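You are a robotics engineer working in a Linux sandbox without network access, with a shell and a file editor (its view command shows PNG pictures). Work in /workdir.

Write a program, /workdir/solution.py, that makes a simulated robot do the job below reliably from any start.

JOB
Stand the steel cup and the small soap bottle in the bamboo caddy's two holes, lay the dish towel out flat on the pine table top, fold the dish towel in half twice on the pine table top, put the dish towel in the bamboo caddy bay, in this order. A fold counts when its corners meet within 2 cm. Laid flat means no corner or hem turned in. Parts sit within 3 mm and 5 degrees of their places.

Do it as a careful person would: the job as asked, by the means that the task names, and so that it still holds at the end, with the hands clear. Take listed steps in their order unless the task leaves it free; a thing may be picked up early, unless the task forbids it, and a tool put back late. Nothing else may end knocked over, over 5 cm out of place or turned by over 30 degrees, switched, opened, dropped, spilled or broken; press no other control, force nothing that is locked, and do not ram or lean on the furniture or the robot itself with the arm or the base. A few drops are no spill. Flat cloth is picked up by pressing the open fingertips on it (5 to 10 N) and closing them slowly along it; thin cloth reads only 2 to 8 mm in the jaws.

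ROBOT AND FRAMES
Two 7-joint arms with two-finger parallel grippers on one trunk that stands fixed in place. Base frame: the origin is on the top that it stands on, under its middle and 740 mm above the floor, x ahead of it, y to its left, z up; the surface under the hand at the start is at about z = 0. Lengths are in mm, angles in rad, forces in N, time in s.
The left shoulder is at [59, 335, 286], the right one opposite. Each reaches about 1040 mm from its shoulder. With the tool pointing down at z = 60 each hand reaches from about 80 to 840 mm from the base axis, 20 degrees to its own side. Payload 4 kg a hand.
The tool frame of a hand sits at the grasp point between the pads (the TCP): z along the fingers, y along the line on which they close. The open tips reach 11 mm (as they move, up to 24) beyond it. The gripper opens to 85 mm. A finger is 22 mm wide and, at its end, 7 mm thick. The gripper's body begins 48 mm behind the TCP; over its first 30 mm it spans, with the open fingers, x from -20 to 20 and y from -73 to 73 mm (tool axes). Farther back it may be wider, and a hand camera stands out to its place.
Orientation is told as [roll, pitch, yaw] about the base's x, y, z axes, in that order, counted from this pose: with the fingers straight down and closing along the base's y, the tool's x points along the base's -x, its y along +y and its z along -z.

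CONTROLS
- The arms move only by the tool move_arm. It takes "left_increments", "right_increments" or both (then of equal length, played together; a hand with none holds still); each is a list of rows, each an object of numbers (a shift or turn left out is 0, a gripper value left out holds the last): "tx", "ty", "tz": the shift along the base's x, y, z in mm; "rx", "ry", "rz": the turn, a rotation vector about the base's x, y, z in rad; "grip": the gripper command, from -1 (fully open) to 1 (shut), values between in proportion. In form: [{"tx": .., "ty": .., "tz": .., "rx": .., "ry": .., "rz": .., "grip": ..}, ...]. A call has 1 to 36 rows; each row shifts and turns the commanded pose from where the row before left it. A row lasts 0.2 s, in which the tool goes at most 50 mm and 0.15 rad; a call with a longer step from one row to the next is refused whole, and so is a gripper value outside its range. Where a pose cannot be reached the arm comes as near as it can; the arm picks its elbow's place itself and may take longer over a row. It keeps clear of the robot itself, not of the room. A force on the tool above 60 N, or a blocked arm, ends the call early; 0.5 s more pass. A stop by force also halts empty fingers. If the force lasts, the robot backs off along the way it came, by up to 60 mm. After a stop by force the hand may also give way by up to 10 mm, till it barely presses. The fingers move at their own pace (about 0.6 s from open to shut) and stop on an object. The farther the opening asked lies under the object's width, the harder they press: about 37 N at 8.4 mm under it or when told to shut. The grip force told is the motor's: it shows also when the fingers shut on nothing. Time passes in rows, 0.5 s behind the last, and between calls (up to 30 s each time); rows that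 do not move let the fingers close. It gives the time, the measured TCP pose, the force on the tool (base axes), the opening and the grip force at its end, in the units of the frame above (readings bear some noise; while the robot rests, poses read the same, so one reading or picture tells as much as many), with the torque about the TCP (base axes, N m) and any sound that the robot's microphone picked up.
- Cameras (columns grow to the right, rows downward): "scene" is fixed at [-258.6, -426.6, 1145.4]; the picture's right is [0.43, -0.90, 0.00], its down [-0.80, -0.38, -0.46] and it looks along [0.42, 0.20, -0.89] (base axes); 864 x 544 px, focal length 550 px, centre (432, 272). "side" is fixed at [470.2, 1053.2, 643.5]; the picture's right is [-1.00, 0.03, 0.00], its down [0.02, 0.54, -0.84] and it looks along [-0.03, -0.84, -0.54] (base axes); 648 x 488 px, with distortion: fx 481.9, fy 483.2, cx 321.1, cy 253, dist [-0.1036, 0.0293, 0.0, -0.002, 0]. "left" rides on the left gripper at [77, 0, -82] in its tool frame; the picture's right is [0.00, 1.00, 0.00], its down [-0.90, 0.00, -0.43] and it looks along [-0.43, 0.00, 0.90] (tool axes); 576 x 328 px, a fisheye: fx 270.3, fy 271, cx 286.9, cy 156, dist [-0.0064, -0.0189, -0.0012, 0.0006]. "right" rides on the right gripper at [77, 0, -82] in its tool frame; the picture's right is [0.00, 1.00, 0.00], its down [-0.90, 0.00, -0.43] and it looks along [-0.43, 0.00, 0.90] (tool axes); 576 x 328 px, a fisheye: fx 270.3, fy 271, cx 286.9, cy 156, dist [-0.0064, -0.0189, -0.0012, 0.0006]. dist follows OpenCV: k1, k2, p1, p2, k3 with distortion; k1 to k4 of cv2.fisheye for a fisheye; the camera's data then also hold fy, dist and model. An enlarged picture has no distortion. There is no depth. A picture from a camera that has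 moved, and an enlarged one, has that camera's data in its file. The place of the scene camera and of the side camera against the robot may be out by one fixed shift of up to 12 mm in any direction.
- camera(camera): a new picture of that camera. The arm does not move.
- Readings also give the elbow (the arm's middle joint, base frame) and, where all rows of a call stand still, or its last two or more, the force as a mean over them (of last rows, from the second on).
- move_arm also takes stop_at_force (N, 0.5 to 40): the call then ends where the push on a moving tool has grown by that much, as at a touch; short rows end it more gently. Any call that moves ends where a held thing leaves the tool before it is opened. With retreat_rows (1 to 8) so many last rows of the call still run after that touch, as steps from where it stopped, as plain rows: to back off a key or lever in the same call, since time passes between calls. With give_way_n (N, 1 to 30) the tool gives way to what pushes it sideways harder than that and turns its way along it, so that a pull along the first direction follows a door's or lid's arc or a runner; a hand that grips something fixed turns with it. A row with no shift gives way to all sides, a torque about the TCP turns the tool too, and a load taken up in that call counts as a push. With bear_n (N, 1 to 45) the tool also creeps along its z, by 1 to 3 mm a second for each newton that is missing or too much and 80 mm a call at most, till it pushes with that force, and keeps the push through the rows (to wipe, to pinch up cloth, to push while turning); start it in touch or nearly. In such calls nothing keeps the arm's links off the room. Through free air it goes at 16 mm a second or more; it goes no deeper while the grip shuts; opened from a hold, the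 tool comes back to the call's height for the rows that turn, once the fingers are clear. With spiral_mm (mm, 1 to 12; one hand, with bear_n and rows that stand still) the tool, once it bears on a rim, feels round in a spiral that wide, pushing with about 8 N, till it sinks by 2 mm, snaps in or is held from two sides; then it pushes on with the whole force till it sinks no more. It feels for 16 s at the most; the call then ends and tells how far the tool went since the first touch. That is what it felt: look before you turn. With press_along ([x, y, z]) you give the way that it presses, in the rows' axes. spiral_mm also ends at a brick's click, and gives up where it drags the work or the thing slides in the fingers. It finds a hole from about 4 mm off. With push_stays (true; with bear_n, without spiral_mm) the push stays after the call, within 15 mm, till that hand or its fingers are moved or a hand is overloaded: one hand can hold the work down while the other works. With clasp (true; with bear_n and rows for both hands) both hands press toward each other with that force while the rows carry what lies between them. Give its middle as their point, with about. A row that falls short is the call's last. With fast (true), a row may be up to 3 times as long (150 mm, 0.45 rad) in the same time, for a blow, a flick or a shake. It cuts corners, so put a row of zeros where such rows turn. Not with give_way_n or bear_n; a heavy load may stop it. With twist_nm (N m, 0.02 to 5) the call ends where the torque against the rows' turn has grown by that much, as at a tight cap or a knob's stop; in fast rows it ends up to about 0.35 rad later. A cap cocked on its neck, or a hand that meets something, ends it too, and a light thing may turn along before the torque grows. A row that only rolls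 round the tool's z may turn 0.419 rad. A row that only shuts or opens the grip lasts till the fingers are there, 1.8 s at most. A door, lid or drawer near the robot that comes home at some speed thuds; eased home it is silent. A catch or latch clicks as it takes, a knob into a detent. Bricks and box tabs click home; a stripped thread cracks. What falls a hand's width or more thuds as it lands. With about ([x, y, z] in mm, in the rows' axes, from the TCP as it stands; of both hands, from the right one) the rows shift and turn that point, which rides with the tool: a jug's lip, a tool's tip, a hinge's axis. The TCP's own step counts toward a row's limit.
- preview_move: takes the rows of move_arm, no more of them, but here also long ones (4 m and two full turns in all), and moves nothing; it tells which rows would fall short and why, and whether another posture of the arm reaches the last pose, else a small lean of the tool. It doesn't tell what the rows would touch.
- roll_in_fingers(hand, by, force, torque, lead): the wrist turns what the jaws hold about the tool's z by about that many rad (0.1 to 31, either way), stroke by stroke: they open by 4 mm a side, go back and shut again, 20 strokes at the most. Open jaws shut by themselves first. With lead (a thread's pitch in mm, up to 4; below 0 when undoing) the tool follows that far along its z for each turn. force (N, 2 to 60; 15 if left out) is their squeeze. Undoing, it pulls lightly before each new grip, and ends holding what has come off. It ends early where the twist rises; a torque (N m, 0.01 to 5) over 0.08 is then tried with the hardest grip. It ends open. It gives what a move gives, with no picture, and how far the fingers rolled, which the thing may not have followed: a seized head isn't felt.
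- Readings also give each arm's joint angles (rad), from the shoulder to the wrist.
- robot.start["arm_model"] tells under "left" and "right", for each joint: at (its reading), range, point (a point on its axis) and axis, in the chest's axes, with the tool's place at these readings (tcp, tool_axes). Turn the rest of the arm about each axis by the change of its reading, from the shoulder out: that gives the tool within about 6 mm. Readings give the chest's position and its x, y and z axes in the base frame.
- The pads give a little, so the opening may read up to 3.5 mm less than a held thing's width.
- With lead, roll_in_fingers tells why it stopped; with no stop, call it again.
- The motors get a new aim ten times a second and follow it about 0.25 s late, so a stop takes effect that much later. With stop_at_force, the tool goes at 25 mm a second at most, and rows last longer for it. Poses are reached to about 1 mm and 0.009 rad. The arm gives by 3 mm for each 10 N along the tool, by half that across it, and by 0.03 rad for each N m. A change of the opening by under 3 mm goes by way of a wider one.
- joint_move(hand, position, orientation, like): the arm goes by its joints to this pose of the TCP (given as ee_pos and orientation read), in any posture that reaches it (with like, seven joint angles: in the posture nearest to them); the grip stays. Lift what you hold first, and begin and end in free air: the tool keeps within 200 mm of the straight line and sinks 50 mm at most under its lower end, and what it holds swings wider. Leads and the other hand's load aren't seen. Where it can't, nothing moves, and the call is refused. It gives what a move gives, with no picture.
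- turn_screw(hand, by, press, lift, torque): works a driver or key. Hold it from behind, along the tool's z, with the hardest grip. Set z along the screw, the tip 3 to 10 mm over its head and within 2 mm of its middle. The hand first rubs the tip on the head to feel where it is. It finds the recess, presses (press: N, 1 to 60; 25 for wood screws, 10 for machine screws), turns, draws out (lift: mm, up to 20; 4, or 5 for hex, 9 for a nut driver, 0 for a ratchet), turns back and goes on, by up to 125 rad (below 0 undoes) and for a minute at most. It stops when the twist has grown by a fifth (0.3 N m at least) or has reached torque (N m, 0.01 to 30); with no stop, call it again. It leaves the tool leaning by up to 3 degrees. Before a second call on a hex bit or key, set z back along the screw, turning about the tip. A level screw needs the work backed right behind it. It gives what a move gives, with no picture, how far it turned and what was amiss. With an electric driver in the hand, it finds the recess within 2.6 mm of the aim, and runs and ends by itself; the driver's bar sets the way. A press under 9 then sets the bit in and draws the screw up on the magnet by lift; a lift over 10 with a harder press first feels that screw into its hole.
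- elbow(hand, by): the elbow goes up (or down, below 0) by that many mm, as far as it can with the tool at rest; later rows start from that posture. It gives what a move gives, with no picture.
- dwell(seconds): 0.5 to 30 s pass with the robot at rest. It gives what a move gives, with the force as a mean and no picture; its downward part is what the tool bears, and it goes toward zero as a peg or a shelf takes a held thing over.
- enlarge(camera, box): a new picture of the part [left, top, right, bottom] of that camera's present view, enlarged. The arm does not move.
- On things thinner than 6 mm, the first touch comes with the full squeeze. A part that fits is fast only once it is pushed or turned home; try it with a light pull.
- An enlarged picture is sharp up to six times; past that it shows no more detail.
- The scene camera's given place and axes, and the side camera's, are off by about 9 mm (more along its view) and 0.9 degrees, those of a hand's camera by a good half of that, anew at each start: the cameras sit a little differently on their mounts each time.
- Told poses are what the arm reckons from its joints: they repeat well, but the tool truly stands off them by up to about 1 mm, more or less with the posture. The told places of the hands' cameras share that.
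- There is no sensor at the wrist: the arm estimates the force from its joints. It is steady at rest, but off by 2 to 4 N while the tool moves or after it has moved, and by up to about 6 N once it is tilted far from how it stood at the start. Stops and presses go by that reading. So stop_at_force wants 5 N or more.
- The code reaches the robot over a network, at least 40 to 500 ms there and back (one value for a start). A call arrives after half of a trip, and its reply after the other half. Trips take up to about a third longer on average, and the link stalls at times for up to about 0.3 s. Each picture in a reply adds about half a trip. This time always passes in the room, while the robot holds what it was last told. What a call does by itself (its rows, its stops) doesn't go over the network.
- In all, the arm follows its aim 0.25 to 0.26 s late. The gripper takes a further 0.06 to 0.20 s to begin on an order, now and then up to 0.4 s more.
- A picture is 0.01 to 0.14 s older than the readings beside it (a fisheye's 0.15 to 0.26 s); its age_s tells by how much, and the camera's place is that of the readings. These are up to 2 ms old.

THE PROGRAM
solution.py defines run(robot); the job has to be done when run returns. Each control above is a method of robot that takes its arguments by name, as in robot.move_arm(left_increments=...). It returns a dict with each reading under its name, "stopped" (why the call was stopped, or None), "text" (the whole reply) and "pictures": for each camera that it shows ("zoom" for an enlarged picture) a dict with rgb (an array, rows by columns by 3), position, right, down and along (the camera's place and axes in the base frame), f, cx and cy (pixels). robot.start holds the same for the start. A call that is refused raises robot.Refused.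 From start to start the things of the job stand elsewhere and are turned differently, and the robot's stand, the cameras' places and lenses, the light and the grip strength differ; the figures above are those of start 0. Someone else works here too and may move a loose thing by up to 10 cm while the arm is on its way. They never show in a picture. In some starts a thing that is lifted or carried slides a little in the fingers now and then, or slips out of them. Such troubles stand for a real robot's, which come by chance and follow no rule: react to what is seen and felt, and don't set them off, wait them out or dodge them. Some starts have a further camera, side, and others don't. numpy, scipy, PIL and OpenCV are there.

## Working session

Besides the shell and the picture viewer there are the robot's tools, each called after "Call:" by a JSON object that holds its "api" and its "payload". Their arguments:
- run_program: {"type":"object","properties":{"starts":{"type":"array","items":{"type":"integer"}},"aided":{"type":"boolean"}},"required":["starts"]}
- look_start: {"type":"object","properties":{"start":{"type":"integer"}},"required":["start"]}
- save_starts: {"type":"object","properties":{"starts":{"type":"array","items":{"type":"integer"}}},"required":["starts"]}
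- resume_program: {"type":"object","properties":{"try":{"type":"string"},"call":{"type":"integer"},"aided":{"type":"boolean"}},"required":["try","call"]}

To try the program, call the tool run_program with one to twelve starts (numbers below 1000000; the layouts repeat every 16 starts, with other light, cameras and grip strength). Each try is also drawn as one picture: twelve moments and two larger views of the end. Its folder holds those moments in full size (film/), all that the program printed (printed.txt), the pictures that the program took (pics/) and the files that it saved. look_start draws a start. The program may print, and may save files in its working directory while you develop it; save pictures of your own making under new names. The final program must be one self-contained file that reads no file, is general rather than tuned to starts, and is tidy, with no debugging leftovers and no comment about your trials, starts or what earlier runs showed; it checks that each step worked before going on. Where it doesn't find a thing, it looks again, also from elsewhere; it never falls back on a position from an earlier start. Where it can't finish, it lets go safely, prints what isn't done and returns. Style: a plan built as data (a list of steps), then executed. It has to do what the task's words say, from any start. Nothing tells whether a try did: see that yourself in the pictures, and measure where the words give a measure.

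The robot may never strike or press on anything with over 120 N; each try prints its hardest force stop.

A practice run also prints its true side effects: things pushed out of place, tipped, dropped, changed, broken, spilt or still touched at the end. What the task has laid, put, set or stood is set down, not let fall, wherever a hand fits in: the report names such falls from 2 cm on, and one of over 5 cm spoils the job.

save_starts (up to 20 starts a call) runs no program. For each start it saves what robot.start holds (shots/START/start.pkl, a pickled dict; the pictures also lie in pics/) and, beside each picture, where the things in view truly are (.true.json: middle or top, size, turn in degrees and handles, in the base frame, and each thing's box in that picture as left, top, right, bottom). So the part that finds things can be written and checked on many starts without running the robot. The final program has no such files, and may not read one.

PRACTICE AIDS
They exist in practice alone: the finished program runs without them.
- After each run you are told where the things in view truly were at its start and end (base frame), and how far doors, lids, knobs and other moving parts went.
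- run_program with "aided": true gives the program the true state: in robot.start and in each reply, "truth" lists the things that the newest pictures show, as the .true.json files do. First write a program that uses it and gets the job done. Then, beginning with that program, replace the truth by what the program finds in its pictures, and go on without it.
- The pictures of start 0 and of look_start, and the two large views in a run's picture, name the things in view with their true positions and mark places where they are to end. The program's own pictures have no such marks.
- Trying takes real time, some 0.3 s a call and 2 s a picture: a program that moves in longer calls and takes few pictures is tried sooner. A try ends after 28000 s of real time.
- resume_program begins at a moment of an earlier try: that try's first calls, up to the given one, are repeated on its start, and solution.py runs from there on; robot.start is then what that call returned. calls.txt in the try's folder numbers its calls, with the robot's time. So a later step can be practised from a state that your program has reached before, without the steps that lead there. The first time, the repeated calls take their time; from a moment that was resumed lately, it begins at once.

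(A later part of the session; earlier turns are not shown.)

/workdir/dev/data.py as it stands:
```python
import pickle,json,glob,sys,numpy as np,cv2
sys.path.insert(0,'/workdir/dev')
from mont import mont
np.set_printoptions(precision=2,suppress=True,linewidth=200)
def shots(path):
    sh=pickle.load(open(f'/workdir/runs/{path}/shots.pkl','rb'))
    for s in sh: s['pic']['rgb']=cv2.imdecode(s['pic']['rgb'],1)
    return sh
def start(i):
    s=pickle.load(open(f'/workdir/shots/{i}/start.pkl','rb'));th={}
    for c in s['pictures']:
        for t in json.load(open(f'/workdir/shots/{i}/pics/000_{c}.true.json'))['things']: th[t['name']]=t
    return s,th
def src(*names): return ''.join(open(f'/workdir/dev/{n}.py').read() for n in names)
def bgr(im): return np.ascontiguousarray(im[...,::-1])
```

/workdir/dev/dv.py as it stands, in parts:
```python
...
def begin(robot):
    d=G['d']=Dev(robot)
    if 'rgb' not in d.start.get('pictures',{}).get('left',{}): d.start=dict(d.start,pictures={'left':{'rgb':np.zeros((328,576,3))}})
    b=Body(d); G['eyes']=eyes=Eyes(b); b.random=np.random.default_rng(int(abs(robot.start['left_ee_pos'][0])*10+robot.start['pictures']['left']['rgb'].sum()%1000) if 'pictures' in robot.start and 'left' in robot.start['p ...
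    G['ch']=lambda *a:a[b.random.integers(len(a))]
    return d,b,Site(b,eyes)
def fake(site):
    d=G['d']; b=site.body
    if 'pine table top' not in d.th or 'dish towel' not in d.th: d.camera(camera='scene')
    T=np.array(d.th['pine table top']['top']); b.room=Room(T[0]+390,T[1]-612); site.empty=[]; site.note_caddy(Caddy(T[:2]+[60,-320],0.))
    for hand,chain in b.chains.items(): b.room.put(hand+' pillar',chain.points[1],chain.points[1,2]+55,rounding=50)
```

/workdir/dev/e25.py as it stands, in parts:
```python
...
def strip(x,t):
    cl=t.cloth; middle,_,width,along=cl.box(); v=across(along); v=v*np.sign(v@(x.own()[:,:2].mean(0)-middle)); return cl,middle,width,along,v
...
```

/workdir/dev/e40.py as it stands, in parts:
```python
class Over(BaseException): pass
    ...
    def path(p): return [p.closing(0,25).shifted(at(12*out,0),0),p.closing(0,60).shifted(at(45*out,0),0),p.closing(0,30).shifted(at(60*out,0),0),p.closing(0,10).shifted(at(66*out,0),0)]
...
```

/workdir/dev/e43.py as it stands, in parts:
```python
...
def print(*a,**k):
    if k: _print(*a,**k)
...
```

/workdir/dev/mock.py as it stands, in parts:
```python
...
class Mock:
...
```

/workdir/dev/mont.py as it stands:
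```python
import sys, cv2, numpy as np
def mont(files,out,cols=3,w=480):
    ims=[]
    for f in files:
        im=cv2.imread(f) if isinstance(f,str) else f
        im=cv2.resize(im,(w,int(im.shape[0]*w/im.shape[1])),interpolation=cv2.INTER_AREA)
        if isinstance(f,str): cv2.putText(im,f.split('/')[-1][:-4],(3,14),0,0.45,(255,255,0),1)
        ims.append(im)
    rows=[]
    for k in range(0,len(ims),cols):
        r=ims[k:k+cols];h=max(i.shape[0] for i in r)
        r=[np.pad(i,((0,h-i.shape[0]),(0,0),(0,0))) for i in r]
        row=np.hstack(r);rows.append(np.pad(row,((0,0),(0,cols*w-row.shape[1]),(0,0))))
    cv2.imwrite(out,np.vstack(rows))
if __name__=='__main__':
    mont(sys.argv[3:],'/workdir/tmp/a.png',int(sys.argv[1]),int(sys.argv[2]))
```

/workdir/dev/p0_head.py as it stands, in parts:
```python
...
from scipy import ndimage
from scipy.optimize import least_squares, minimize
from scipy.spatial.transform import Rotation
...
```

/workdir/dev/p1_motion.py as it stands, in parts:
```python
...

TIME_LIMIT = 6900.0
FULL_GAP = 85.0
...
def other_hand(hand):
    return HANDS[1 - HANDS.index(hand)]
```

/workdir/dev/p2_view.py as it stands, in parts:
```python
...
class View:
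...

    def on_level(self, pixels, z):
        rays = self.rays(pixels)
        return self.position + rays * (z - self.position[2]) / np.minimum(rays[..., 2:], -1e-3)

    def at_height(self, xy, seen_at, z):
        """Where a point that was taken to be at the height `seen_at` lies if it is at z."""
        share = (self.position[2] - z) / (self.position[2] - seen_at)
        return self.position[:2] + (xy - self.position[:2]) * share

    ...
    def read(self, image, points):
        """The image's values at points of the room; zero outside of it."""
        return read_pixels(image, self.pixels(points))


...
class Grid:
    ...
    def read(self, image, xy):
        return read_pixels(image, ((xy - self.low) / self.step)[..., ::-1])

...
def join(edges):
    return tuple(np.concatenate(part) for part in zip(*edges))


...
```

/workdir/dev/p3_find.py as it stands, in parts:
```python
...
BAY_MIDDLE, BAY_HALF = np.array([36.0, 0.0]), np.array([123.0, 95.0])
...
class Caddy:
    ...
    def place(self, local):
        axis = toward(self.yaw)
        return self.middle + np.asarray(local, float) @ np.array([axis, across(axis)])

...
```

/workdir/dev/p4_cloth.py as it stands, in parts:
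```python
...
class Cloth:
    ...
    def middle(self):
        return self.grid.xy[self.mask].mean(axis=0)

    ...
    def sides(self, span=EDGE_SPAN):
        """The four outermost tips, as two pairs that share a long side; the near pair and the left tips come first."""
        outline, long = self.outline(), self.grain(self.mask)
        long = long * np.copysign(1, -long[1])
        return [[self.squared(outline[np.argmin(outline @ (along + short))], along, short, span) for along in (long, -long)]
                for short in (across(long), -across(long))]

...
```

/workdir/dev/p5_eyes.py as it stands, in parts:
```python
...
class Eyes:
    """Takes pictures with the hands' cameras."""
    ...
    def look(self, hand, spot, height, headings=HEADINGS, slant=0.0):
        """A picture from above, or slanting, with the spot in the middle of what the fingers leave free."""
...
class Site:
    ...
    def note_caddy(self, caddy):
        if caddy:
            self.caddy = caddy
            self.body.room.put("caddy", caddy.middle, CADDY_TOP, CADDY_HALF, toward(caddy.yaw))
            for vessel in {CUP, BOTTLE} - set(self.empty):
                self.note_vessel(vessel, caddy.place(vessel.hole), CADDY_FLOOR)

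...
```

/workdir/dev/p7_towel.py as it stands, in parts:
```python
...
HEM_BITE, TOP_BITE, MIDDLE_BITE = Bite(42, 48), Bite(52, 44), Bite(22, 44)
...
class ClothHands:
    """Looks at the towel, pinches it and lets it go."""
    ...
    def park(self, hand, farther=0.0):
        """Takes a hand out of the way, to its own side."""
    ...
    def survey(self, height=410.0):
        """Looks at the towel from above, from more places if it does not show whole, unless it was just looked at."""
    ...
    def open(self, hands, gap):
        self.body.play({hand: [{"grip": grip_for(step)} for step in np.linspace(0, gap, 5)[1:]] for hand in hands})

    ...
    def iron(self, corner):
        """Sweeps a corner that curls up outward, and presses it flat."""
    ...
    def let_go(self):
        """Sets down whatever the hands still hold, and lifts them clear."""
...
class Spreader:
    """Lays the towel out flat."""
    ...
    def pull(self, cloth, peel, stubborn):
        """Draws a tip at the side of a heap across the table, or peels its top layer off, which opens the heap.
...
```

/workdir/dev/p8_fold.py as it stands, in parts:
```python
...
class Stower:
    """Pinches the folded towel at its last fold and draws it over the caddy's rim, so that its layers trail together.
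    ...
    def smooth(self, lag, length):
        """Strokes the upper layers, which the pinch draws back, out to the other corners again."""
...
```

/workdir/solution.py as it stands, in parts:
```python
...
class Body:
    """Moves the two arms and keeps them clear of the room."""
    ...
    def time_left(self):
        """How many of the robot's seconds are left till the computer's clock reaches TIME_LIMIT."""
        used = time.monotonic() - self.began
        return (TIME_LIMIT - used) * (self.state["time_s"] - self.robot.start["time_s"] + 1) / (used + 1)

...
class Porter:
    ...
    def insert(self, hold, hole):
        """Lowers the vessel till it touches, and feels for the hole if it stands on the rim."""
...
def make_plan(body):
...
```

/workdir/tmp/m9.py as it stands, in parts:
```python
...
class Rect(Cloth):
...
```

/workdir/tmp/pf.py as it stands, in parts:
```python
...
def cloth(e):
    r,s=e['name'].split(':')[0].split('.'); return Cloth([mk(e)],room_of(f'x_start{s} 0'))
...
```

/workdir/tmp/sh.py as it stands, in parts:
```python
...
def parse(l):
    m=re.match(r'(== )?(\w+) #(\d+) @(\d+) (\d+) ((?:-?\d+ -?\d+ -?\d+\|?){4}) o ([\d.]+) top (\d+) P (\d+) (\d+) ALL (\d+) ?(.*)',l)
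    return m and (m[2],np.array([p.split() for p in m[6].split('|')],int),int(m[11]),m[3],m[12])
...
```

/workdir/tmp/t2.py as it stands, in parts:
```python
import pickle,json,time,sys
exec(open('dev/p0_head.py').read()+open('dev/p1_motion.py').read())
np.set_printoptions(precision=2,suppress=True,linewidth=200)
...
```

Call:
{"api": "resume_program", "payload": {"try": "057_start320", "call": 83, "aided": true}}

```text
start 320: the program ran to its end; ended at 369 s after 86 calls; force stops 0; side effects: none; picture: runs/060_start320/film.png
truly, at the start (base frame, mm): steel brush cup middle [531.0, -520.0, 43.0], turned -88.0 degrees; small soap bottle middle [174.0, -535.0, 59.0], turned -99.0 degrees; dish towel middle [457.0, 392.0, 24.0], its own corners [[326.0, 427.0, 3.0], [436.0, 393.0, 2.0], [599.0, 332.0, 15.0], [430.0, 287.0, 1.0]], 24% lying open; pine table top top [348.0, -25.0, 0.0], turned -90.0 degrees; bamboo caddy bay top [444.0, -345.0, 6.0], turned -90.0 degrees; bamboo caddy middle [408.0, -345.0, 20.0], turned -90.0 degrees
truly, at the end (base frame, mm): steel brush cup middle [531.0, -520.0, 43.0], turned -88.0 degrees; small soap bottle middle [174.0, -535.0, 59.0], turned -99.0 degrees; dish towel middle [426.0, -340.0, 11.0], its own corners [[361.0, -250.0, 24.0], [361.0, -259.0, 26.0], [353.0, -255.0, 10.0], [355.0, -256.0, 17.0]], 25% lying open; pine table top top [348.0, -25.0, 0.0], turned -90.0 degrees; bamboo caddy bay top [445.0, -345.0, 6.0], turned -90.0 degrees; bamboo caddy middle [408.0, -345.0, 20.0], turned -90.0 degrees
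lay the towel out flat
fold the towel in half
fold the towel in half again
put the towel in the bay
[] 369 P 9 7 ALL 18 2233.782343213248
```

```bash
cd /workdir && cut -c1-150 runs/060_start320/notes.txt
```

```text
STEP lay the towel out flat 0
== spread #0 @2 196 620 235 3|336 218 18|323 -181 4|617 -181 12 o 0.99 top 18 P 285 294 ALL 511 A1.03 box[422. 302.] flaw1.6
iron left [323. 230.] 13
== ironed #1 @10 214 596 266 3|307 258 20|300 -152 4|594 -147 11 o 1.0 top 20 P 290 294 ALL 512 A1.03 box[419. 301.] flaw0.7
STEP fold the towel in half 214
spine [-8.  -8.1 -9.7]
take left [445. 234.] 1.6 0 [-1.  1.]
take right [ 447. -119.] -1.6 0 [0. 0.]
gap [2.8, 2.5]
grip1 #4 @22 242 574 268 2|326 256 20|319 -152 3|573 -148 10 o 0.89 top 28 P 249 254 ALL 491 
== strip #5 @31 264 460 269 1|464 258 22|456 -151 6|461 -148 1 o 0.5 top 22 P 24 8 ALL 420 A0.54 box[425. 154.] mis0.48
STEP fold the towel in half again 264
take left [ 523. -152.] 0.0 0 [-1.  1.]
gap [4.7]
grip2 #7 @41 281 460 269 1|464 258 22|465 -120 30|476 -124 5 o 0.46 top 30 P 24 28 ALL 393 
mid #8 @43 287 460 269 1|464 258 22|455 163 78|467 153 67 o 0.25 top 84 P 24 19 ALL 134 ('left', array([-5.,  0.]), array([-1.,  1.]))
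land2 #9 @45 290 460 269 1|464 258 22|453 207 30|464 198 19 o 0.25 top 34 P 24 18 ALL 73 
opened #10 @47 293 460 269 1|459 261 16|454 260 19|456 252 18 o 0.25 top 26 P 17 8 ALL 24 
== packet #11 @53 306 460 269 1|456 265 8|452 263 10|455 255 9 o 0.25 top 21 P 9 9 ALL 17 A0.26 box[208. 153.] mis0.72
STEP put the towel in the bay 306
take right [532.  59.] 0.0 0.25 [0. 4.]
gap [3.7]
rim #14 @70 337 363 -87 1|365 -96 19|352 -114 9|353 -125 9 o 0.24 top 91 P 20 11 ALL 40 
== stow #15 @77 350 358 -250 19|359 -258 27|351 -274 10|352 -280 15 o 0.25 top 43 P 11 8 ALL 31 A0.27 box[212. 168.] mis34.00
smooth right 34.0 24
== stow #16 @86 369 361 -250 24|361 -259 26|353 -255 10|355 -256 17 o 0.25 top 33 P 9 7 ALL 18 A0.26 box[202. 159.] mis5.00
== inbay #16 @86 369 361 -250 24|361 -259 26|353 -255 10|355 -256 17 o 0.25 top 33 P 9 7 ALL 18 A0.26 box[202. 159.] mis5.00
```

```bash
cd /workdir && sed -i 's/^TIME_LIMIT = 6900.0/TIME_LIMIT = 6600.0/' dev/p1_motion.py && cat > tmp/m17.py <<'E'
exec(open('/workdir/tmp/m9.py').read().split('for i,sg in')[0])
import builtins; print=builtins.print
for i in map(int,sys.argv[1:]):
    m=Mock(i); d,b,site=begin(m); fake(site); t=ClothHands(site); H=t.home; Cloth=lambda *a:None; Eyes.picture=lambda s,h:None
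    site.empty=[]; site.note_caddy(site.caddy); P=site.caddy.place(BAY_MIDDLE)
    def at_(*box):
        def sv():
            t.cloth=Rect(b.room,*box); sp=t.cloth.middle(); h="left" if sp[1]>H[1]-170 else 'right'; t.park(other_hand(h)); t.eyes.look(h,sp,410); return t.cloth
        t.survey=sv
    W=Stower(t); S=Spreader(t); print('layout',i,H,end=' ')
    flat=(H+[5,-205],H+[296,205],0); bay=(P+[-76,-85],P+[76,110],0); pk=(H+[125,0],H+[275,210],0)
    def ir(k):
        c=sum(t.survey().sides(),[])[k]; c.blunt=15; t.iron(c)
    def lay(far):
        r=S.lay(t.survey().sides()[far],HEM_BITE); print('lay' if r else 'NOLAY',end='')
    for name,f,box in (('smooth',lambda:(t.survey(),W.smooth(20,14)),bay),*((f'iron{k}',partial(ir,k),flat) for k in range(4)),('far',lambda:lay(1),flat),('peel',lambda:S.pull(t.survey(),True,False),pk)):
        at_(*box); t0=m.t; s0=m.swings; c0=time.time()
        try: r=f(); print(name,round(m.t-t0),f'c{time.time()-c0:.0f}',end=' | ',flush=True)
        except Trouble as e: print(name,"TROUBLE",e,end=' | '); t.let_go()
    print()
E
(timeout 200 python tmp/m17.py 0 4 7 > tmp/o1.txt 2>&1 &) ; timeout 200 python tmp/m17.py 9 12 1 > tmp/o2.txt 2>&1; sleep 3; cat tmp/o1.txt tmp/o2.txt | cut -c1-260
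cat > dev/final.py <<'E'
import re,ast,builtins,sys
parts='p0_head p1_motion p2_view p3_find p4_cloth p5_eyes p6_vessel p7_towel p8_fold p9_job'.split()
text='\n\n\n'.join(open(f'/workdir/dev/{p}.py').read().strip() for p in parts)+'\n'
text='\n'.join(l for l in text.split('\n') if not l.rstrip().endswith('# dev'))
tree=ast.parse(text); open(sys.argv[1],'w').write(text)
loads={n.id for n in ast.walk(tree) if isinstance(n,ast.Name) and isinstance(n.ctx,ast.Load)}|{n.attr for n in ast.walk(tree) if isinstance(n,ast.Attribute) and isinstance(n.ctx,ast.Load)}
defs=set()
for n in ast.walk(tree):
    if isinstance(n,(ast.FunctionDef,ast.ClassDef)): defs.add(n.name)
    elif isinstance(n,ast.Name) and isinstance(n.ctx,ast.Store): defs.add(n.id)
    elif isinstance(n,ast.Attribute) and isinstance(n.ctx,ast.Store): defs.add(n.attr)
    elif isinstance(n,ast.alias): defs.add(n.asname or n.name)
    elif isinstance(n,ast.arg): defs.add(n.arg)
    elif isinstance(n,ast.ExceptHandler) and n.name: defs.add(n.name)
print('unused',sorted(defs-loads-{'_','run','__init__'}))
print('undefined',sorted({n.id for n in ast.walk(tree) if isinstance(n,ast.Name) and isinstance(n.ctx,ast.Load)}-defs-set(dir(builtins))))
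print(len(text.split('\n')),'lines; longest',max(map(len,text.split('\n'))),'; words',re.findall(r'truth|"side"|open\(\'|pickle|# dev|trial|watch|note\(',text))
E
python dev/final.py tmp/final.py
```

```text
layout 0 [320.   23.5] smooth 31 c1 | iron0 27 c0 | iron1 19 c0 | iron2 30 c1 | iron3 20 c0 | layfar 67 c1 | peel 36 c0 | 
layout 4 [317.  123.5] smooth 29 c0 | iron0 31 c0 | iron1 21 c0 | iron2 40 c1 | iron3 28 c1 | 
  left merit -25 miss 0.1 room 12 at [449. 277. 214.] ball 3 [293. 503. 591.] slack -25 j4 at [333. 277. 325.] own 238 mast 226 other 181 q0 [-0.   1.2 -1.2  1.2  1.3  1.8  0.5]
  left merit -25 miss 0.1 room 12 at [449. 277. 214.] ball 3 [293. 503. 591.] slack -25 j4 at [333. 277. 325.] own 238 mast 226 other 181 q0 [-0.   1.2 -1.2  1.2  1.3  1.8  0.5]
layfar 62 c7 | peel 40 c1 | 
layout 7 [267.   23.5] smooth 29 c1 | iron0 22 c0 | iron1 53 c3 | layout 9 [317.   0.] smooth 27 c1 | iron0 35 c0 | iron1 26 c1 | iron2 20 c0 | iron3 23 c0 | layfar 73 c2 | peel 36 c1 | 
layout 12 [320.  123.5] smooth 22 c0 | iron0 36 c1 | iron1 21 c0 | iron2 26 c0 | iron3 20 c0 | 
  left merit -23 miss 0.1 room 35 at [685. 291. 303.] ball 20 [692. 291. 303.] slack -23 j4 at [341. 277. 325.] own 286 mast 230 other 273 q0 [-0.2  1.3 -1.4  1.1  1.3  1.8  0.3]
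  left merit -23 miss 0.1 room 35 at [685. 291. 303.] ball 20 [692. 291. 303.] slack -23 j4 at [341. 277. 325.] own 286 mast 230 other 273 q0 [-0.2  1.3 -1.4  1.1  1.3  1.8  0.3]
layfar 48 c7 | peel 36 c0 | 
layout 1 [320.   0.] smooth 29 c1 | iron0 24 c0 | iron1 22 c0 | iron2 20 c0 | iron3 20 c0 | layfar 67 c1 | peel 36 c0 | 
unused ['minimize', 'on_level']
undefined []
2323 lines; longest 131 ; words ['trial', 'trial', 'trial']
```

```bash
cd /workdir && tail -4 tmp/o1.txt | cut -c1-260; echo; python - <<'E'
def edit(p,*pairs):
    s=open(p).read()
    for a,b in pairs:
        assert a in s,(p,a); s=s.replace(a,b)
    open(p,'w').write(s)
edit('dev/p0_head.py',('least_squares, minimize','least_squares'))
edit('dev/p2_view.py',('trial','guess'),('''    def on_level(self, pixels, z):
        rays = self.rays(pixels)
        return self.position + rays * (z - self.position[2]) / np.minimum(rays[..., 2:], -1e-3)

''',''))
E
python dev/final.py tmp/final.py; grep -n "\.rays(\|def rays" tmp/final.py; grep -n "#" tmp/final.py | grep -v "# ------"
```

```text
  left merit -25 miss 0.1 room 12 at [449. 277. 214.] ball 3 [293. 503. 591.] slack -25 j4 at [333. 277. 325.] own 238 mast 226 other 181 q0 [-0.   1.2 -1.2  1.2  1.3  1.8  0.5]
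  left merit -25 miss 0.1 room 12 at [449. 277. 214.] ball 3 [293. 503. 591.] slack -25 j4 at [333. 277. 325.] own 238 mast 226 other 181 q0 [-0.   1.2 -1.2  1.2  1.3  1.8  0.5]
layfar 62 c7 | peel 40 c1 | 
layout 7 [267.   23.5] smooth 29 c1 | iron0 22 c0 | iron1 53 c3 | iron2 43 c2 | iron3 41 c1 | layfar 81 c4 | peel 41 c0 | 

unused ['rays']
undefined []
2319 lines; longest 131 ; words []
571:    def rays(self, pixels):
```

```bash
cd /workdir && python - <<'E'
p='dev/p2_view.py'; s=open(p).read(); a=s.index('    def rays(self'); b=s.index('    def at_height(self'); open(p,'w').write(s[:a]+s[b:])
E
python dev/final.py solution.py && cp solution.py dev/final_v1.py && python - <<'E'
import sys; sys.path.insert(0,'/workdir/dev')
from data import *
exec(open('/workdir/solution.py').read())
s,th=start(3)
class R: start=s
b=Body(R); plan=make_plan(b); print([(x.name,x.tries) for x in plan], round(b.time_left()))
E
```

```text
unused []
undefined []
2309 lines; longest 131 ; words []
[('find the caddy, the cup and the bottle', 3), ('stand the cup in its hole', 6), ('stand the bottle in its hole', 6), ('lay the towel out flat', 16), ('fold the towel in half', 24), ('fold the towel in half again', 24), ('put the towel in the bay', 16)] 6600
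```

```bash
cd /workdir && grep -n "TIME_LIMIT" solution.py dev/p1_motion.py; cmp solution.py dev/final_v1.py && echo same; wc -l solution.py
```

```text
solution.py:109:TIME_LIMIT = 6600.0
solution.py:270:        """How many of the robot's seconds are left till the computer's clock reaches TIME_LIMIT."""
solution.py:272:        return (TIME_LIMIT - used) * (self.state["time_s"] - self.robot.start["time_s"] + 1) / (used + 1)
dev/p1_motion.py:3:TIME_LIMIT = 6600.0
dev/p1_motion.py:164:        """How many of the robot's seconds are left till the computer's clock reaches TIME_LIMIT."""
dev/p1_motion.py:166:        return (TIME_LIMIT - used) * (self.state["time_s"] - self.robot.start["time_s"] + 1) / (used + 1)
same
2308 solution.py
```

Call:
{"api": "run_program", "payload": {"starts": [336,337,339,340,341,342,343,345,346,348,349,350]}}

```text
start 336: the program ran to its end; ended at 2159 s after 904 calls; force stops 0; side effects: none; picture: runs/061_start336/film.png
truly, at the start (base frame, mm): steel brush cup middle [531.0, -520.0, 43.0], turned -88.0 degrees; small soap bottle middle [174.0, -535.0, 59.0], turned -99.0 degrees; dish towel middle [457.0, 392.0, 24.0], its own corners [[326.0, 427.0, 3.0], [436.0, 393.0, 2.0], [599.0, 332.0, 15.0], [430.0, 287.0, 1.0]], 24% lying open; pine table top top [348.0, -25.0, 0.0], turned -90.0 degrees; bamboo caddy bay top [444.0, -345.0, 6.0], turned -90.0 degrees; bamboo caddy middle [408.0, -345.0, 20.0], turned -90.0 degrees
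truly, at the end (base frame, mm): steel brush cup middle [281.0, -294.0, 49.0], turned -118.0 degrees; small soap bottle middle [280.0, -391.0, 65.0], turned -84.0 degrees; dish towel middle [436.0, -335.0, 11.0], its own corners [[369.0, -261.0, 31.0], [385.0, -254.0, 27.0], [374.0, -252.0, 25.0], [375.0, -250.0, 24.0]], 25% lying open; pine table top top [348.0, -25.0, 0.0], turned -90.0 degrees; bamboo caddy bay top [445.0, -345.0, 6.0], turned -90.0 degrees; bamboo caddy middle [408.0, -345.0, 20.0], turned -90.0 degrees
find the caddy, the cup and the bottle
stand the cup in its hole
stand the bottle in its hole
lay the towel out flat
fold the towel in half
fold the towel in half again
  the fingers hold but one of the two layers
fold the towel in half again
lay the towel out flat
fold the towel in half
fold the towel in half again
lay the towel out flat
fold the towel in half
fold the towel in half again
lay the towel out flat
fold the towel in half
fold the towel in half again
put the towel in the bay
The job is done.

start 337: the program ran to its end; ended at 2217 s after 890 calls; force stops 0; side effects: none; picture: runs/061_start337/film.png
truly, at the start (base frame, mm): steel brush cup middle [255.0, -636.0, 43.0], turned -173.0 degrees; small soap bottle middle [391.0, -652.0, 59.0], turned 114.0 degrees; dish towel middle [516.0, 309.0, 19.0], its own corners [[417.0, 399.0, 6.0], [515.0, 321.0, 1.0], [626.0, 209.0, 2.0], [508.0, 268.0, 6.0]], 24% lying open; pine table top top [348.0, -125.0, 0.0], turned -90.0 degrees; bamboo caddy bay top [444.0, -445.0, 6.0], turned -90.0 degrees; bamboo caddy middle [408.0, -445.0, 20.0], turned -90.0 degrees
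truly, at the end (base frame, mm): steel brush cup middle [280.0, -395.0, 49.0], turned -116.0 degrees; small soap bottle middle [280.0, -490.0, 65.0], turned 114.0 degrees; dish towel middle [415.0, -17.0, 4.0], its own corners [[327.0, 186.0, 1.0], [529.0, 154.0, 1.0], [511.0, -222.0, 1.0], [334.0, -190.0, 2.0]], 72% lying open; pine table top top [348.0, -125.0, 0.0], turned -90.0 degrees; bamboo caddy bay top [445.0, -445.0, 6.0], turned -90.0 degrees; bamboo caddy middle [408.0, -445.0, 20.0], turned -90.0 degrees
find the caddy, the cup and the bottle
stand the cup in its hole
  stopped in row 4 (right hand): the held thing left the tool; the commanded pose is now the measured one
stand the cup in its hole
stand the bottle in its hole
lay the towel out flat
fold the towel in half
lay the towel out flat
fold the towel in half
fold the towel in half again
lay the towel out flat
fold the towel in half
fold the towel in half again
lay the towel out flat
fold the towel in half
lay the towel out flat
  the towel does not lie flat
Not done: lay the towel out flat; fold the towel in half; fold the towel in half again; put the towel in the bay

start 339: the program ran to its end; ended at 426 s after 179 calls; force stops 0; side effects: none; picture: runs/061_start339/film.png
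truly, at the start (base frame, mm): steel brush cup middle [450.0, -506.0, 43.0], turned 35.0 degrees; small soap bottle middle [264.0, -549.0, 59.0], turned -79.0 degrees; dish towel middle [429.0, 356.0, 21.0], its own corners [[301.0, 362.0, 6.0], [411.0, 359.0, 1.0], [559.0, 358.0, 4.0], [456.0, 241.0, 1.0]], 23% lying open; pine table top top [348.0, -25.0, 0.0], turned -90.0 degrees; bamboo caddy bay top [444.0, -345.0, 6.0], turned -90.0 degrees; bamboo caddy middle [408.0, -345.0, 20.0], turned -90.0 degrees
truly, at the end (base frame, mm): steel brush cup middle [281.0, -294.0, 49.0], turned 16.0 degrees; small soap bottle middle [280.0, -390.0, 65.0], turned -79.0 degrees; dish towel middle [428.0, -340.0, 12.0], its own corners [[361.0, -250.0, 24.0], [364.0, -251.0, 25.0], [365.0, -253.0, 16.0], [370.0, -258.0, 32.0]], 25% lying open; pine table top top [348.0, -25.0, 0.0], turned -90.0 degrees; bamboo caddy bay top [445.0, -345.0, 6.0], turned -90.0 degrees; bamboo caddy middle [408.0, -345.0, 20.0], turned -90.0 degrees
find the caddy, the cup and the bottle
stand the cup in its hole
  stopped in row 4 (right hand): the held thing left the tool; the commanded pose is now the measured one
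stand the cup in its hole
stand the bottle in its hole
lay the towel out flat
fold the towel in half
fold the towel in half again
put the towel in the bay
The job is done.

start 340: the program ran to its end; ended at 2236 s after 930 calls; force stops 0; side effects: none; picture: runs/061_start340/film.png
truly, at the start (base frame, mm): steel brush cup middle [207.0, -421.0, 43.0], turned 118.0 degrees; small soap bottle middle [376.0, -436.0, 59.0], turned 106.0 degrees; dish towel middle [361.0, 504.0, 26.0], its own corners [[234.0, 499.0, 4.0], [341.0, 495.0, 1.0], [491.0, 505.0, 13.0], [338.0, 408.0, 1.0]], 24% lying open; pine table top top [298.0, 75.0, 0.0], turned -90.0 degrees; bamboo caddy bay top [394.0, -245.0, 6.0], turned -90.0 degrees; bamboo caddy middle [358.0, -245.0, 20.0], turned -90.0 degrees
truly, at the end (base frame, mm): steel brush cup middle [229.0, -195.0, 49.0], turned 117.0 degrees; small soap bottle middle [229.0, -290.0, 65.0], turned 17.0 degrees; dish towel middle [524.0, 82.0, 3.0], its own corners [[453.0, -127.0, 3.0], [474.0, -107.0, 1.0], [460.0, 291.0, 1.0], [457.0, 280.0, 4.0]], 51% lying open; pine table top top [298.0, 75.0, 0.0], turned -90.0 degrees; bamboo caddy bay top [394.0, -245.0, 6.0], turned -90.0 degrees; bamboo caddy middle [358.0, -245.0, 20.0], turned -90.0 degrees
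find the caddy, the cup and the bottle
stand the cup in its hole
stand the bottle in its hole
  the right arm finds no clear way
stand the bottle in its hole
  the right arm finds no clear way
stand the bottle in its hole
lay the towel out flat
fold the towel in half
lay the towel out flat
fold the towel in half
lay the towel out flat
fold the towel in half
fold the towel in half again
  the towel's end is out of reach
fold the towel in half again
  the towel's end is out of reach
fold the towel in half again
  the towel's end is out of reach
fold the towel in half again
  the towel's end is out of reach
fold the towel in half again
  the towel's end is out of reach
fold the towel in half again
  the towel's end is out of reach
fold the towel in half again
  the towel's end is out of reach
fold the towel in half again
  the towel's end is out of reach
fold the towel in half again
  the towel's end is out of reach
fold the towel in half again
  the towel's end is out of reach
fold the towel in half again
  the towel's end is out of reach
fold the towel in half again
  the towel's end is out of reach
fold the towel in half again
  the towel's end is out of reach
fold the towel in half again
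  the towel's end is out of reach
fold the towel in half again
  the towel's end is out of reach
fold the towel in half again
  the towel's end is out of reach
fold the towel in half again
  the towel's end is out of reach
fold the towel in half again
  the towel's end is out of reach
fold the towel in half again
  the towel's end is out of reach
fold the towel in half again
  the towel's end is out of reach
fold the towel in half again
  the towel's end is out of reach
fold the towel in half again
  the towel's end is out of reach
fold the towel in half again
  the towel's end is out of reach
fold the towel in half again
  the towel's end is out of reach
Not done: fold the towel in half again; put the towel in the bay

start 341: the program ran to its end; ended at 2353 s after 915 calls; force stops 0; side effects: none; picture: runs/061_start341/film.png
truly, at the start (base frame, mm): steel brush cup middle [511.0, -624.0, 43.0], turned -83.0 degrees; small soap bottle middle [326.0, -639.0, 59.0], turned 171.0 degrees; dish towel middle [491.0, 305.0, 20.0], its own corners [[368.0, 355.0, 2.0], [486.0, 304.0, 1.0], [605.0, 238.0, 3.0], [468.0, 216.0, 1.0]], 22% lying open; pine table top top [348.0, -125.0, 0.0], turned -90.0 degrees; bamboo caddy bay top [444.0, -445.0, 6.0], turned -90.0 degrees; bamboo caddy middle [408.0, -445.0, 20.0], turned -90.0 degrees
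truly, at the end (base frame, mm): steel brush cup middle [281.0, -396.0, 49.0], turned -24.0 degrees; small soap bottle middle [279.0, -490.0, 65.0], turned 171.0 degrees; dish towel middle [592.0, 127.0, 14.0], its own corners [[377.0, 181.0, 1.0], [581.0, 200.0, 3.0], [641.0, -23.0, 10.0], [596.0, 114.0, 7.0]], 33% lying open; pine table top top [348.0, -125.0, 0.0], turned -90.0 degrees; bamboo caddy bay top [444.0, -445.0, 6.0], turned -90.0 degrees; bamboo caddy middle [408.0, -445.0, 20.0], turned -90.0 degrees
find the caddy, the cup and the bottle
stand the cup in its hole
stand the bottle in its hole
lay the towel out flat
fold the towel in half
fold the towel in half again
lay the towel out flat
  the towel does not lie flat
lay the towel out flat
  the towel does not lie flat
Not done: lay the towel out flat; fold the towel in half; fold the towel in half again; put the towel in the bay

start 342: the program ran to its end; ended at 404 s after 189 calls; force stops 0; side effects: none; picture: runs/061_start342/film.png
truly, at the start (base frame, mm): steel brush cup middle [312.0, -553.0, 43.0], turned 96.0 degrees; small soap bottle middle [421.0, -520.0, 59.0], turned 16.0 degrees; dish towel middle [428.0, 367.0, 25.0], its own corners [[299.0, 347.0, 6.0], [418.0, 357.0, 1.0], [559.0, 350.0, 2.0], [409.0, 278.0, 1.0]], 23% lying open; pine table top top [348.0, -25.0, 0.0], turned -90.0 degrees; bamboo caddy bay top [444.0, -345.0, 6.0], turned -90.0 degrees; bamboo caddy middle [408.0, -345.0, 20.0], turned -90.0 degrees
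truly, at the end (base frame, mm): steel brush cup middle [280.0, -295.0, 49.0], turned 81.0 degrees; small soap bottle middle [280.0, -391.0, 65.0], turned -29.0 degrees; dish towel middle [437.0, -342.0, 11.0], its own corners [[377.0, -252.0, 37.0], [383.0, -250.0, 30.0], [378.0, -253.0, 21.0], [372.0, -252.0, 19.0]], 25% lying open; pine table top top [348.0, -25.0, 0.0], turned -90.0 degrees; bamboo caddy bay top [445.0, -345.0, 6.0], turned -90.0 degrees; bamboo caddy middle [408.0, -345.0, 20.0], turned -90.0 degrees
find the caddy, the cup and the bottle
stand the cup in its hole
  the steel cup has moved
stand the cup in its hole
stand the bottle in its hole
lay the towel out flat
fold the towel in half
fold the towel in half again
put the towel in the bay
The job is done.

start 343: the program ran to its end; ended at 752 s after 340 calls; force stops 0; side effects: none; picture: runs/061_start343/film.png
truly, at the start (base frame, mm): steel brush cup middle [27.0, -491.0, 43.0], turned 131.0 degrees; small soap bottle middle [339.0, -553.0, 59.0], turned -56.0 degrees; dish towel middle [340.0, 351.0, 18.0], its own corners [[250.0, 429.0, 4.0], [339.0, 354.0, 1.0], [435.0, 242.0, 2.0], [289.0, 250.0, 1.0]], 22% lying open; pine table top top [248.0, -25.0, 0.0], turned -90.0 degrees; bamboo caddy bay top [344.0, -345.0, 6.0], turned -90.0 degrees; bamboo caddy middle [308.0, -345.0, 20.0], turned -90.0 degrees
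truly, at the end (base frame, mm): steel brush cup middle [-10.0, -402.0, 28.0], turned 132.0 degrees; small soap bottle middle [339.0, -553.0, 59.0], turned -56.0 degrees; dish towel middle [340.0, 351.0, 18.0], its own corners [[250.0, 429.0, 4.0], [339.0, 354.0, 1.0], [435.0, 242.0, 2.0], [289.0, 250.0, 1.0]], 22% lying open; pine table top top [248.0, -25.0, 0.0], turned -90.0 degrees; bamboo caddy bay top [344.0, -345.0, 6.0], turned -90.0 degrees; bamboo caddy middle [308.0, -345.0, 20.0], turned -90.0 degrees
find the caddy, the cup and the bottle
stand the cup in its hole
  the steel cup is not firmly in the fingers
stand the cup in its hole
  the steel cup is not in sight
stand the cup in its hole
  the steel cup is not in sight
stand the cup in its hole
  the steel cup is not firmly in the fingers
stand the cup in its hole
  the steel cup is not in sight
stand the cup in its hole
  the steel cup is not in sight
Not done: stand the cup in its hole; stand the bottle in its hole; lay the towel out flat; fold the towel in half; fold the towel in half again; put the towel in the bay

start 345: the program ran to its end; ended at 2520 s after 1041 calls; force stops 0; side effects: pressed on table lamp with the arm or base; picture: runs/061_start345/film.png
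truly, at the start (base frame, mm): steel brush cup middle [116.0, -709.0, 43.0], turned 132.0 degrees; small soap bottle middle [87.0, -630.0, 59.0], turned -88.0 degrees; dish towel middle [354.0, 263.0, 22.0], its own corners [[267.0, 357.0, 4.0], [348.0, 280.0, 1.0], [461.0, 167.0, 1.0], [325.0, 212.0, 1.0]], 22% lying open; pine table top top [298.0, -175.0, 0.0], turned -90.0 degrees; bamboo caddy bay top [394.0, -495.0, 6.0], turned -90.0 degrees; bamboo caddy middle [358.0, -495.0, 20.0], turned -90.0 degrees
truly, at the end (base frame, mm): steel brush cup middle [228.0, -444.0, 49.0], turned 132.0 degrees; small soap bottle middle [227.0, -540.0, 65.0], turned -88.0 degrees; dish towel middle [398.0, -42.0, 8.0], its own corners [[420.0, -231.0, 1.0], [277.0, -183.0, 58.0], [320.0, 183.0, 11.0], [592.0, 97.0, 1.0]], 78% lying open; pine table top top [298.0, -175.0, 0.0], turned -90.0 degrees; bamboo caddy bay top [393.0, -495.0, 6.0], turned -90.0 degrees; bamboo caddy middle [357.0, -495.0, 20.0], turned -90.0 degrees
find the caddy, the cup and the bottle
stand the cup in its hole
stand the bottle in its hole
lay the towel out flat
fold the towel in half
fold the towel in half again
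put the towel in the bay
lay the towel out flat
  the towel does not lie flat
lay the towel out flat
  stopped in row 2 (right hand): the arm was blocked (upper arm on something outside); the commanded pose is now the measured one
  stopped in row 1 (right hand): the arm was blocked (upper arm on something outside); the commanded pose is now the measured one
lay the towel out flat
  the towel does not lie flat
Not done: lay the towel out flat; fold the towel in half; fold the towel in half again; put the towel in the bay

start 346: the program ran to its end; ended at 345 s after 166 calls; force stops 0; side effects: none; picture: runs/061_start346/film.png
truly, at the start (base frame, mm): steel brush cup middle [411.0, -551.0, 43.0], turned -179.0 degrees; small soap bottle middle [249.0, -564.0, 59.0], turned -72.0 degrees; dish towel middle [500.0, 409.0, 20.0], its own corners [[367.0, 424.0, 4.0], [493.0, 410.0, 2.0], [641.0, 384.0, 4.0], [450.0, 324.0, 2.0]], 26% lying open; pine table top top [348.0, -25.0, 0.0], turned -90.0 degrees; bamboo caddy bay top [444.0, -345.0, 6.0], turned -90.0 degrees; bamboo caddy middle [408.0, -345.0, 20.0], turned -90.0 degrees
truly, at the end (base frame, mm): steel brush cup middle [280.0, -295.0, 49.0], turned 168.0 degrees; small soap bottle middle [280.0, -390.0, 65.0], turned -72.0 degrees; dish towel middle [434.0, -338.0, 12.0], its own corners [[381.0, -250.0, 24.0], [379.0, -251.0, 23.0], [378.0, -253.0, 29.0], [370.0, -254.0, 13.0]], 23% lying open; pine table top top [348.0, -25.0, 0.0], turned -90.0 degrees; bamboo caddy bay top [445.0, -345.0, 6.0], turned -90.0 degrees; bamboo caddy middle [408.0, -345.0, 20.0], turned -90.0 degrees
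find the caddy, the cup and the bottle
stand the cup in its hole
stand the bottle in its hole
lay the towel out flat
fold the towel in half
fold the towel in half again
put the towel in the bay
The job is done.

start 348: the program ran to its end; ended at 2258 s after 969 calls; force stops 0; side effects: none; picture: runs/061_start348/film.png
truly, at the start (base frame, mm): steel brush cup middle [400.0, -443.0, 43.0], turned -71.0 degrees; small soap bottle middle [196.0, -406.0, 59.0], turned 54.0 degrees; dish towel middle [541.0, 448.0, 26.0], its own corners [[407.0, 469.0, 5.0], [528.0, 453.0, 1.0], [681.0, 418.0, 2.0], [549.0, 363.0, 1.0]], 21% lying open; pine table top top [348.0, 75.0, 0.0], turned -90.0 degrees; bamboo caddy bay top [444.0, -245.0, 6.0], turned -90.0 degrees; bamboo caddy middle [408.0, -245.0, 20.0], turned -90.0 degrees
truly, at the end (base frame, mm): steel brush cup middle [281.0, -194.0, 49.0], turned -71.0 degrees; small soap bottle middle [281.0, -289.0, 65.0], turned 54.0 degrees; dish towel middle [424.0, 147.0, 3.0], its own corners [[346.0, -87.0, 13.0], [596.0, 19.0, 18.0], [488.0, 386.0, 1.0], [322.0, 266.0, 11.0]], 92% lying open; pine table top top [348.0, 75.0, 0.0], turned -90.0 degrees; bamboo caddy bay top [445.0, -245.0, 6.0], turned -90.0 degrees; bamboo caddy middle [408.0, -245.0, 20.0], turned -90.0 degrees
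find the caddy, the cup and the bottle
stand the cup in its hole
stand the bottle in its hole
lay the towel out flat
fold the towel in half
fold the towel in half again
lay the towel out flat
fold the towel in half
fold the towel in half again
lay the towel out flat
fold the towel in half
lay the towel out flat
  the towel does not lie flat
Not done: lay the towel out flat; fold the towel in half; fold the towel in half again; put the towel in the bay

start 349: the program ran to its end; ended at 2416 s after 1074 calls; force stops 0; side effects: none; picture: runs/061_start349/film.png
truly, at the start (base frame, mm): steel brush cup middle [180.0, -670.0, 43.0], turned 61.0 degrees; small soap bottle middle [11.0, -613.0, 59.0], turned 10.0 degrees; dish towel middle [433.0, 198.0, 19.0], its own corners [[332.0, 275.0, 1.0], [429.0, 205.0, 1.0], [572.0, 125.0, 1.0], [436.0, 136.0, 1.0]], 25% lying open; pine table top top [298.0, -175.0, 0.0], turned -90.0 degrees; bamboo caddy bay top [394.0, -495.0, 6.0], turned -90.0 degrees; bamboo caddy middle [358.0, -495.0, 20.0], turned -90.0 degrees
truly, at the end (base frame, mm): steel brush cup middle [229.0, -444.0, 49.0], turned 136.0 degrees; small soap bottle middle [229.0, -540.0, 65.0], turned 9.0 degrees; dish towel middle [434.0, 26.0, 9.0], its own corners [[639.0, 101.0, 1.0], [387.0, 124.0, 3.0], [370.0, -125.0, 1.0], [358.0, -159.0, 1.0]], 56% lying open; pine table top top [298.0, -175.0, 0.0], turned -90.0 degrees; bamboo caddy bay top [394.0, -495.0, 6.0], turned -90.0 degrees; bamboo caddy middle [358.0, -495.0, 20.0], turned -90.0 degrees
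find the caddy, the cup and the bottle
stand the cup in its hole
stand the bottle in its hole
lay the towel out flat
fold the towel in half
fold the towel in half again
lay the towel out flat
  the towel does not lie flat
lay the towel out flat
fold the towel in half
fold the towel in half again
put the towel in the bay
lay the towel out flat
  the towel does not lie flat
Not done: lay the towel out flat; fold the towel in half; fold the towel in half again; put the towel in the bay

start 350: the program ran to its end; ended at 2238 s after 949 calls; force stops 0; side effects: none; picture: runs/061_start350/film.png
truly, at the start (base frame, mm): steel brush cup middle [190.0, -455.0, 43.0], turned -100.0 degrees; small soap bottle middle [418.0, -464.0, 59.0], turned -103.0 degrees; dish towel middle [415.0, 440.0, 26.0], its own corners [[283.0, 442.0, 3.0], [406.0, 467.0, 1.0], [548.0, 437.0, 4.0], [418.0, 376.0, 4.0]], 20% lying open; pine table top top [348.0, 25.0, 0.0], turned -90.0 degrees; bamboo caddy bay top [444.0, -295.0, 6.0], turned -90.0 degrees; bamboo caddy middle [408.0, -295.0, 20.0], turned -90.0 degrees
truly, at the end (base frame, mm): steel brush cup middle [279.0, -244.0, 49.0], turned -10.0 degrees; small soap bottle middle [279.0, -339.0, 65.0], turned -148.0 degrees; dish towel middle [471.0, 267.0, 13.0], its own corners [[397.0, 195.0, 6.0], [489.0, 116.0, 4.0], [538.0, 400.0, 1.0], [478.0, 273.0, 5.0]], 28% lying open; pine table top top [348.0, 25.0, 0.0], turned -90.0 degrees; bamboo caddy bay top [444.0, -295.0, 6.0], turned -90.0 degrees; bamboo caddy middle [408.0, -295.0, 20.0], turned -90.0 degrees
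find the caddy, the cup and the bottle
stand the cup in its hole
stand the bottle in its hole
lay the towel out flat
fold the towel in half
lay the towel out flat
fold the towel in half
fold the towel in half again
lay the towel out flat
  the towel does not lie flat
Not done: lay the towel out flat; fold the towel in half; fold the towel in half again; put the towel in the bay
```

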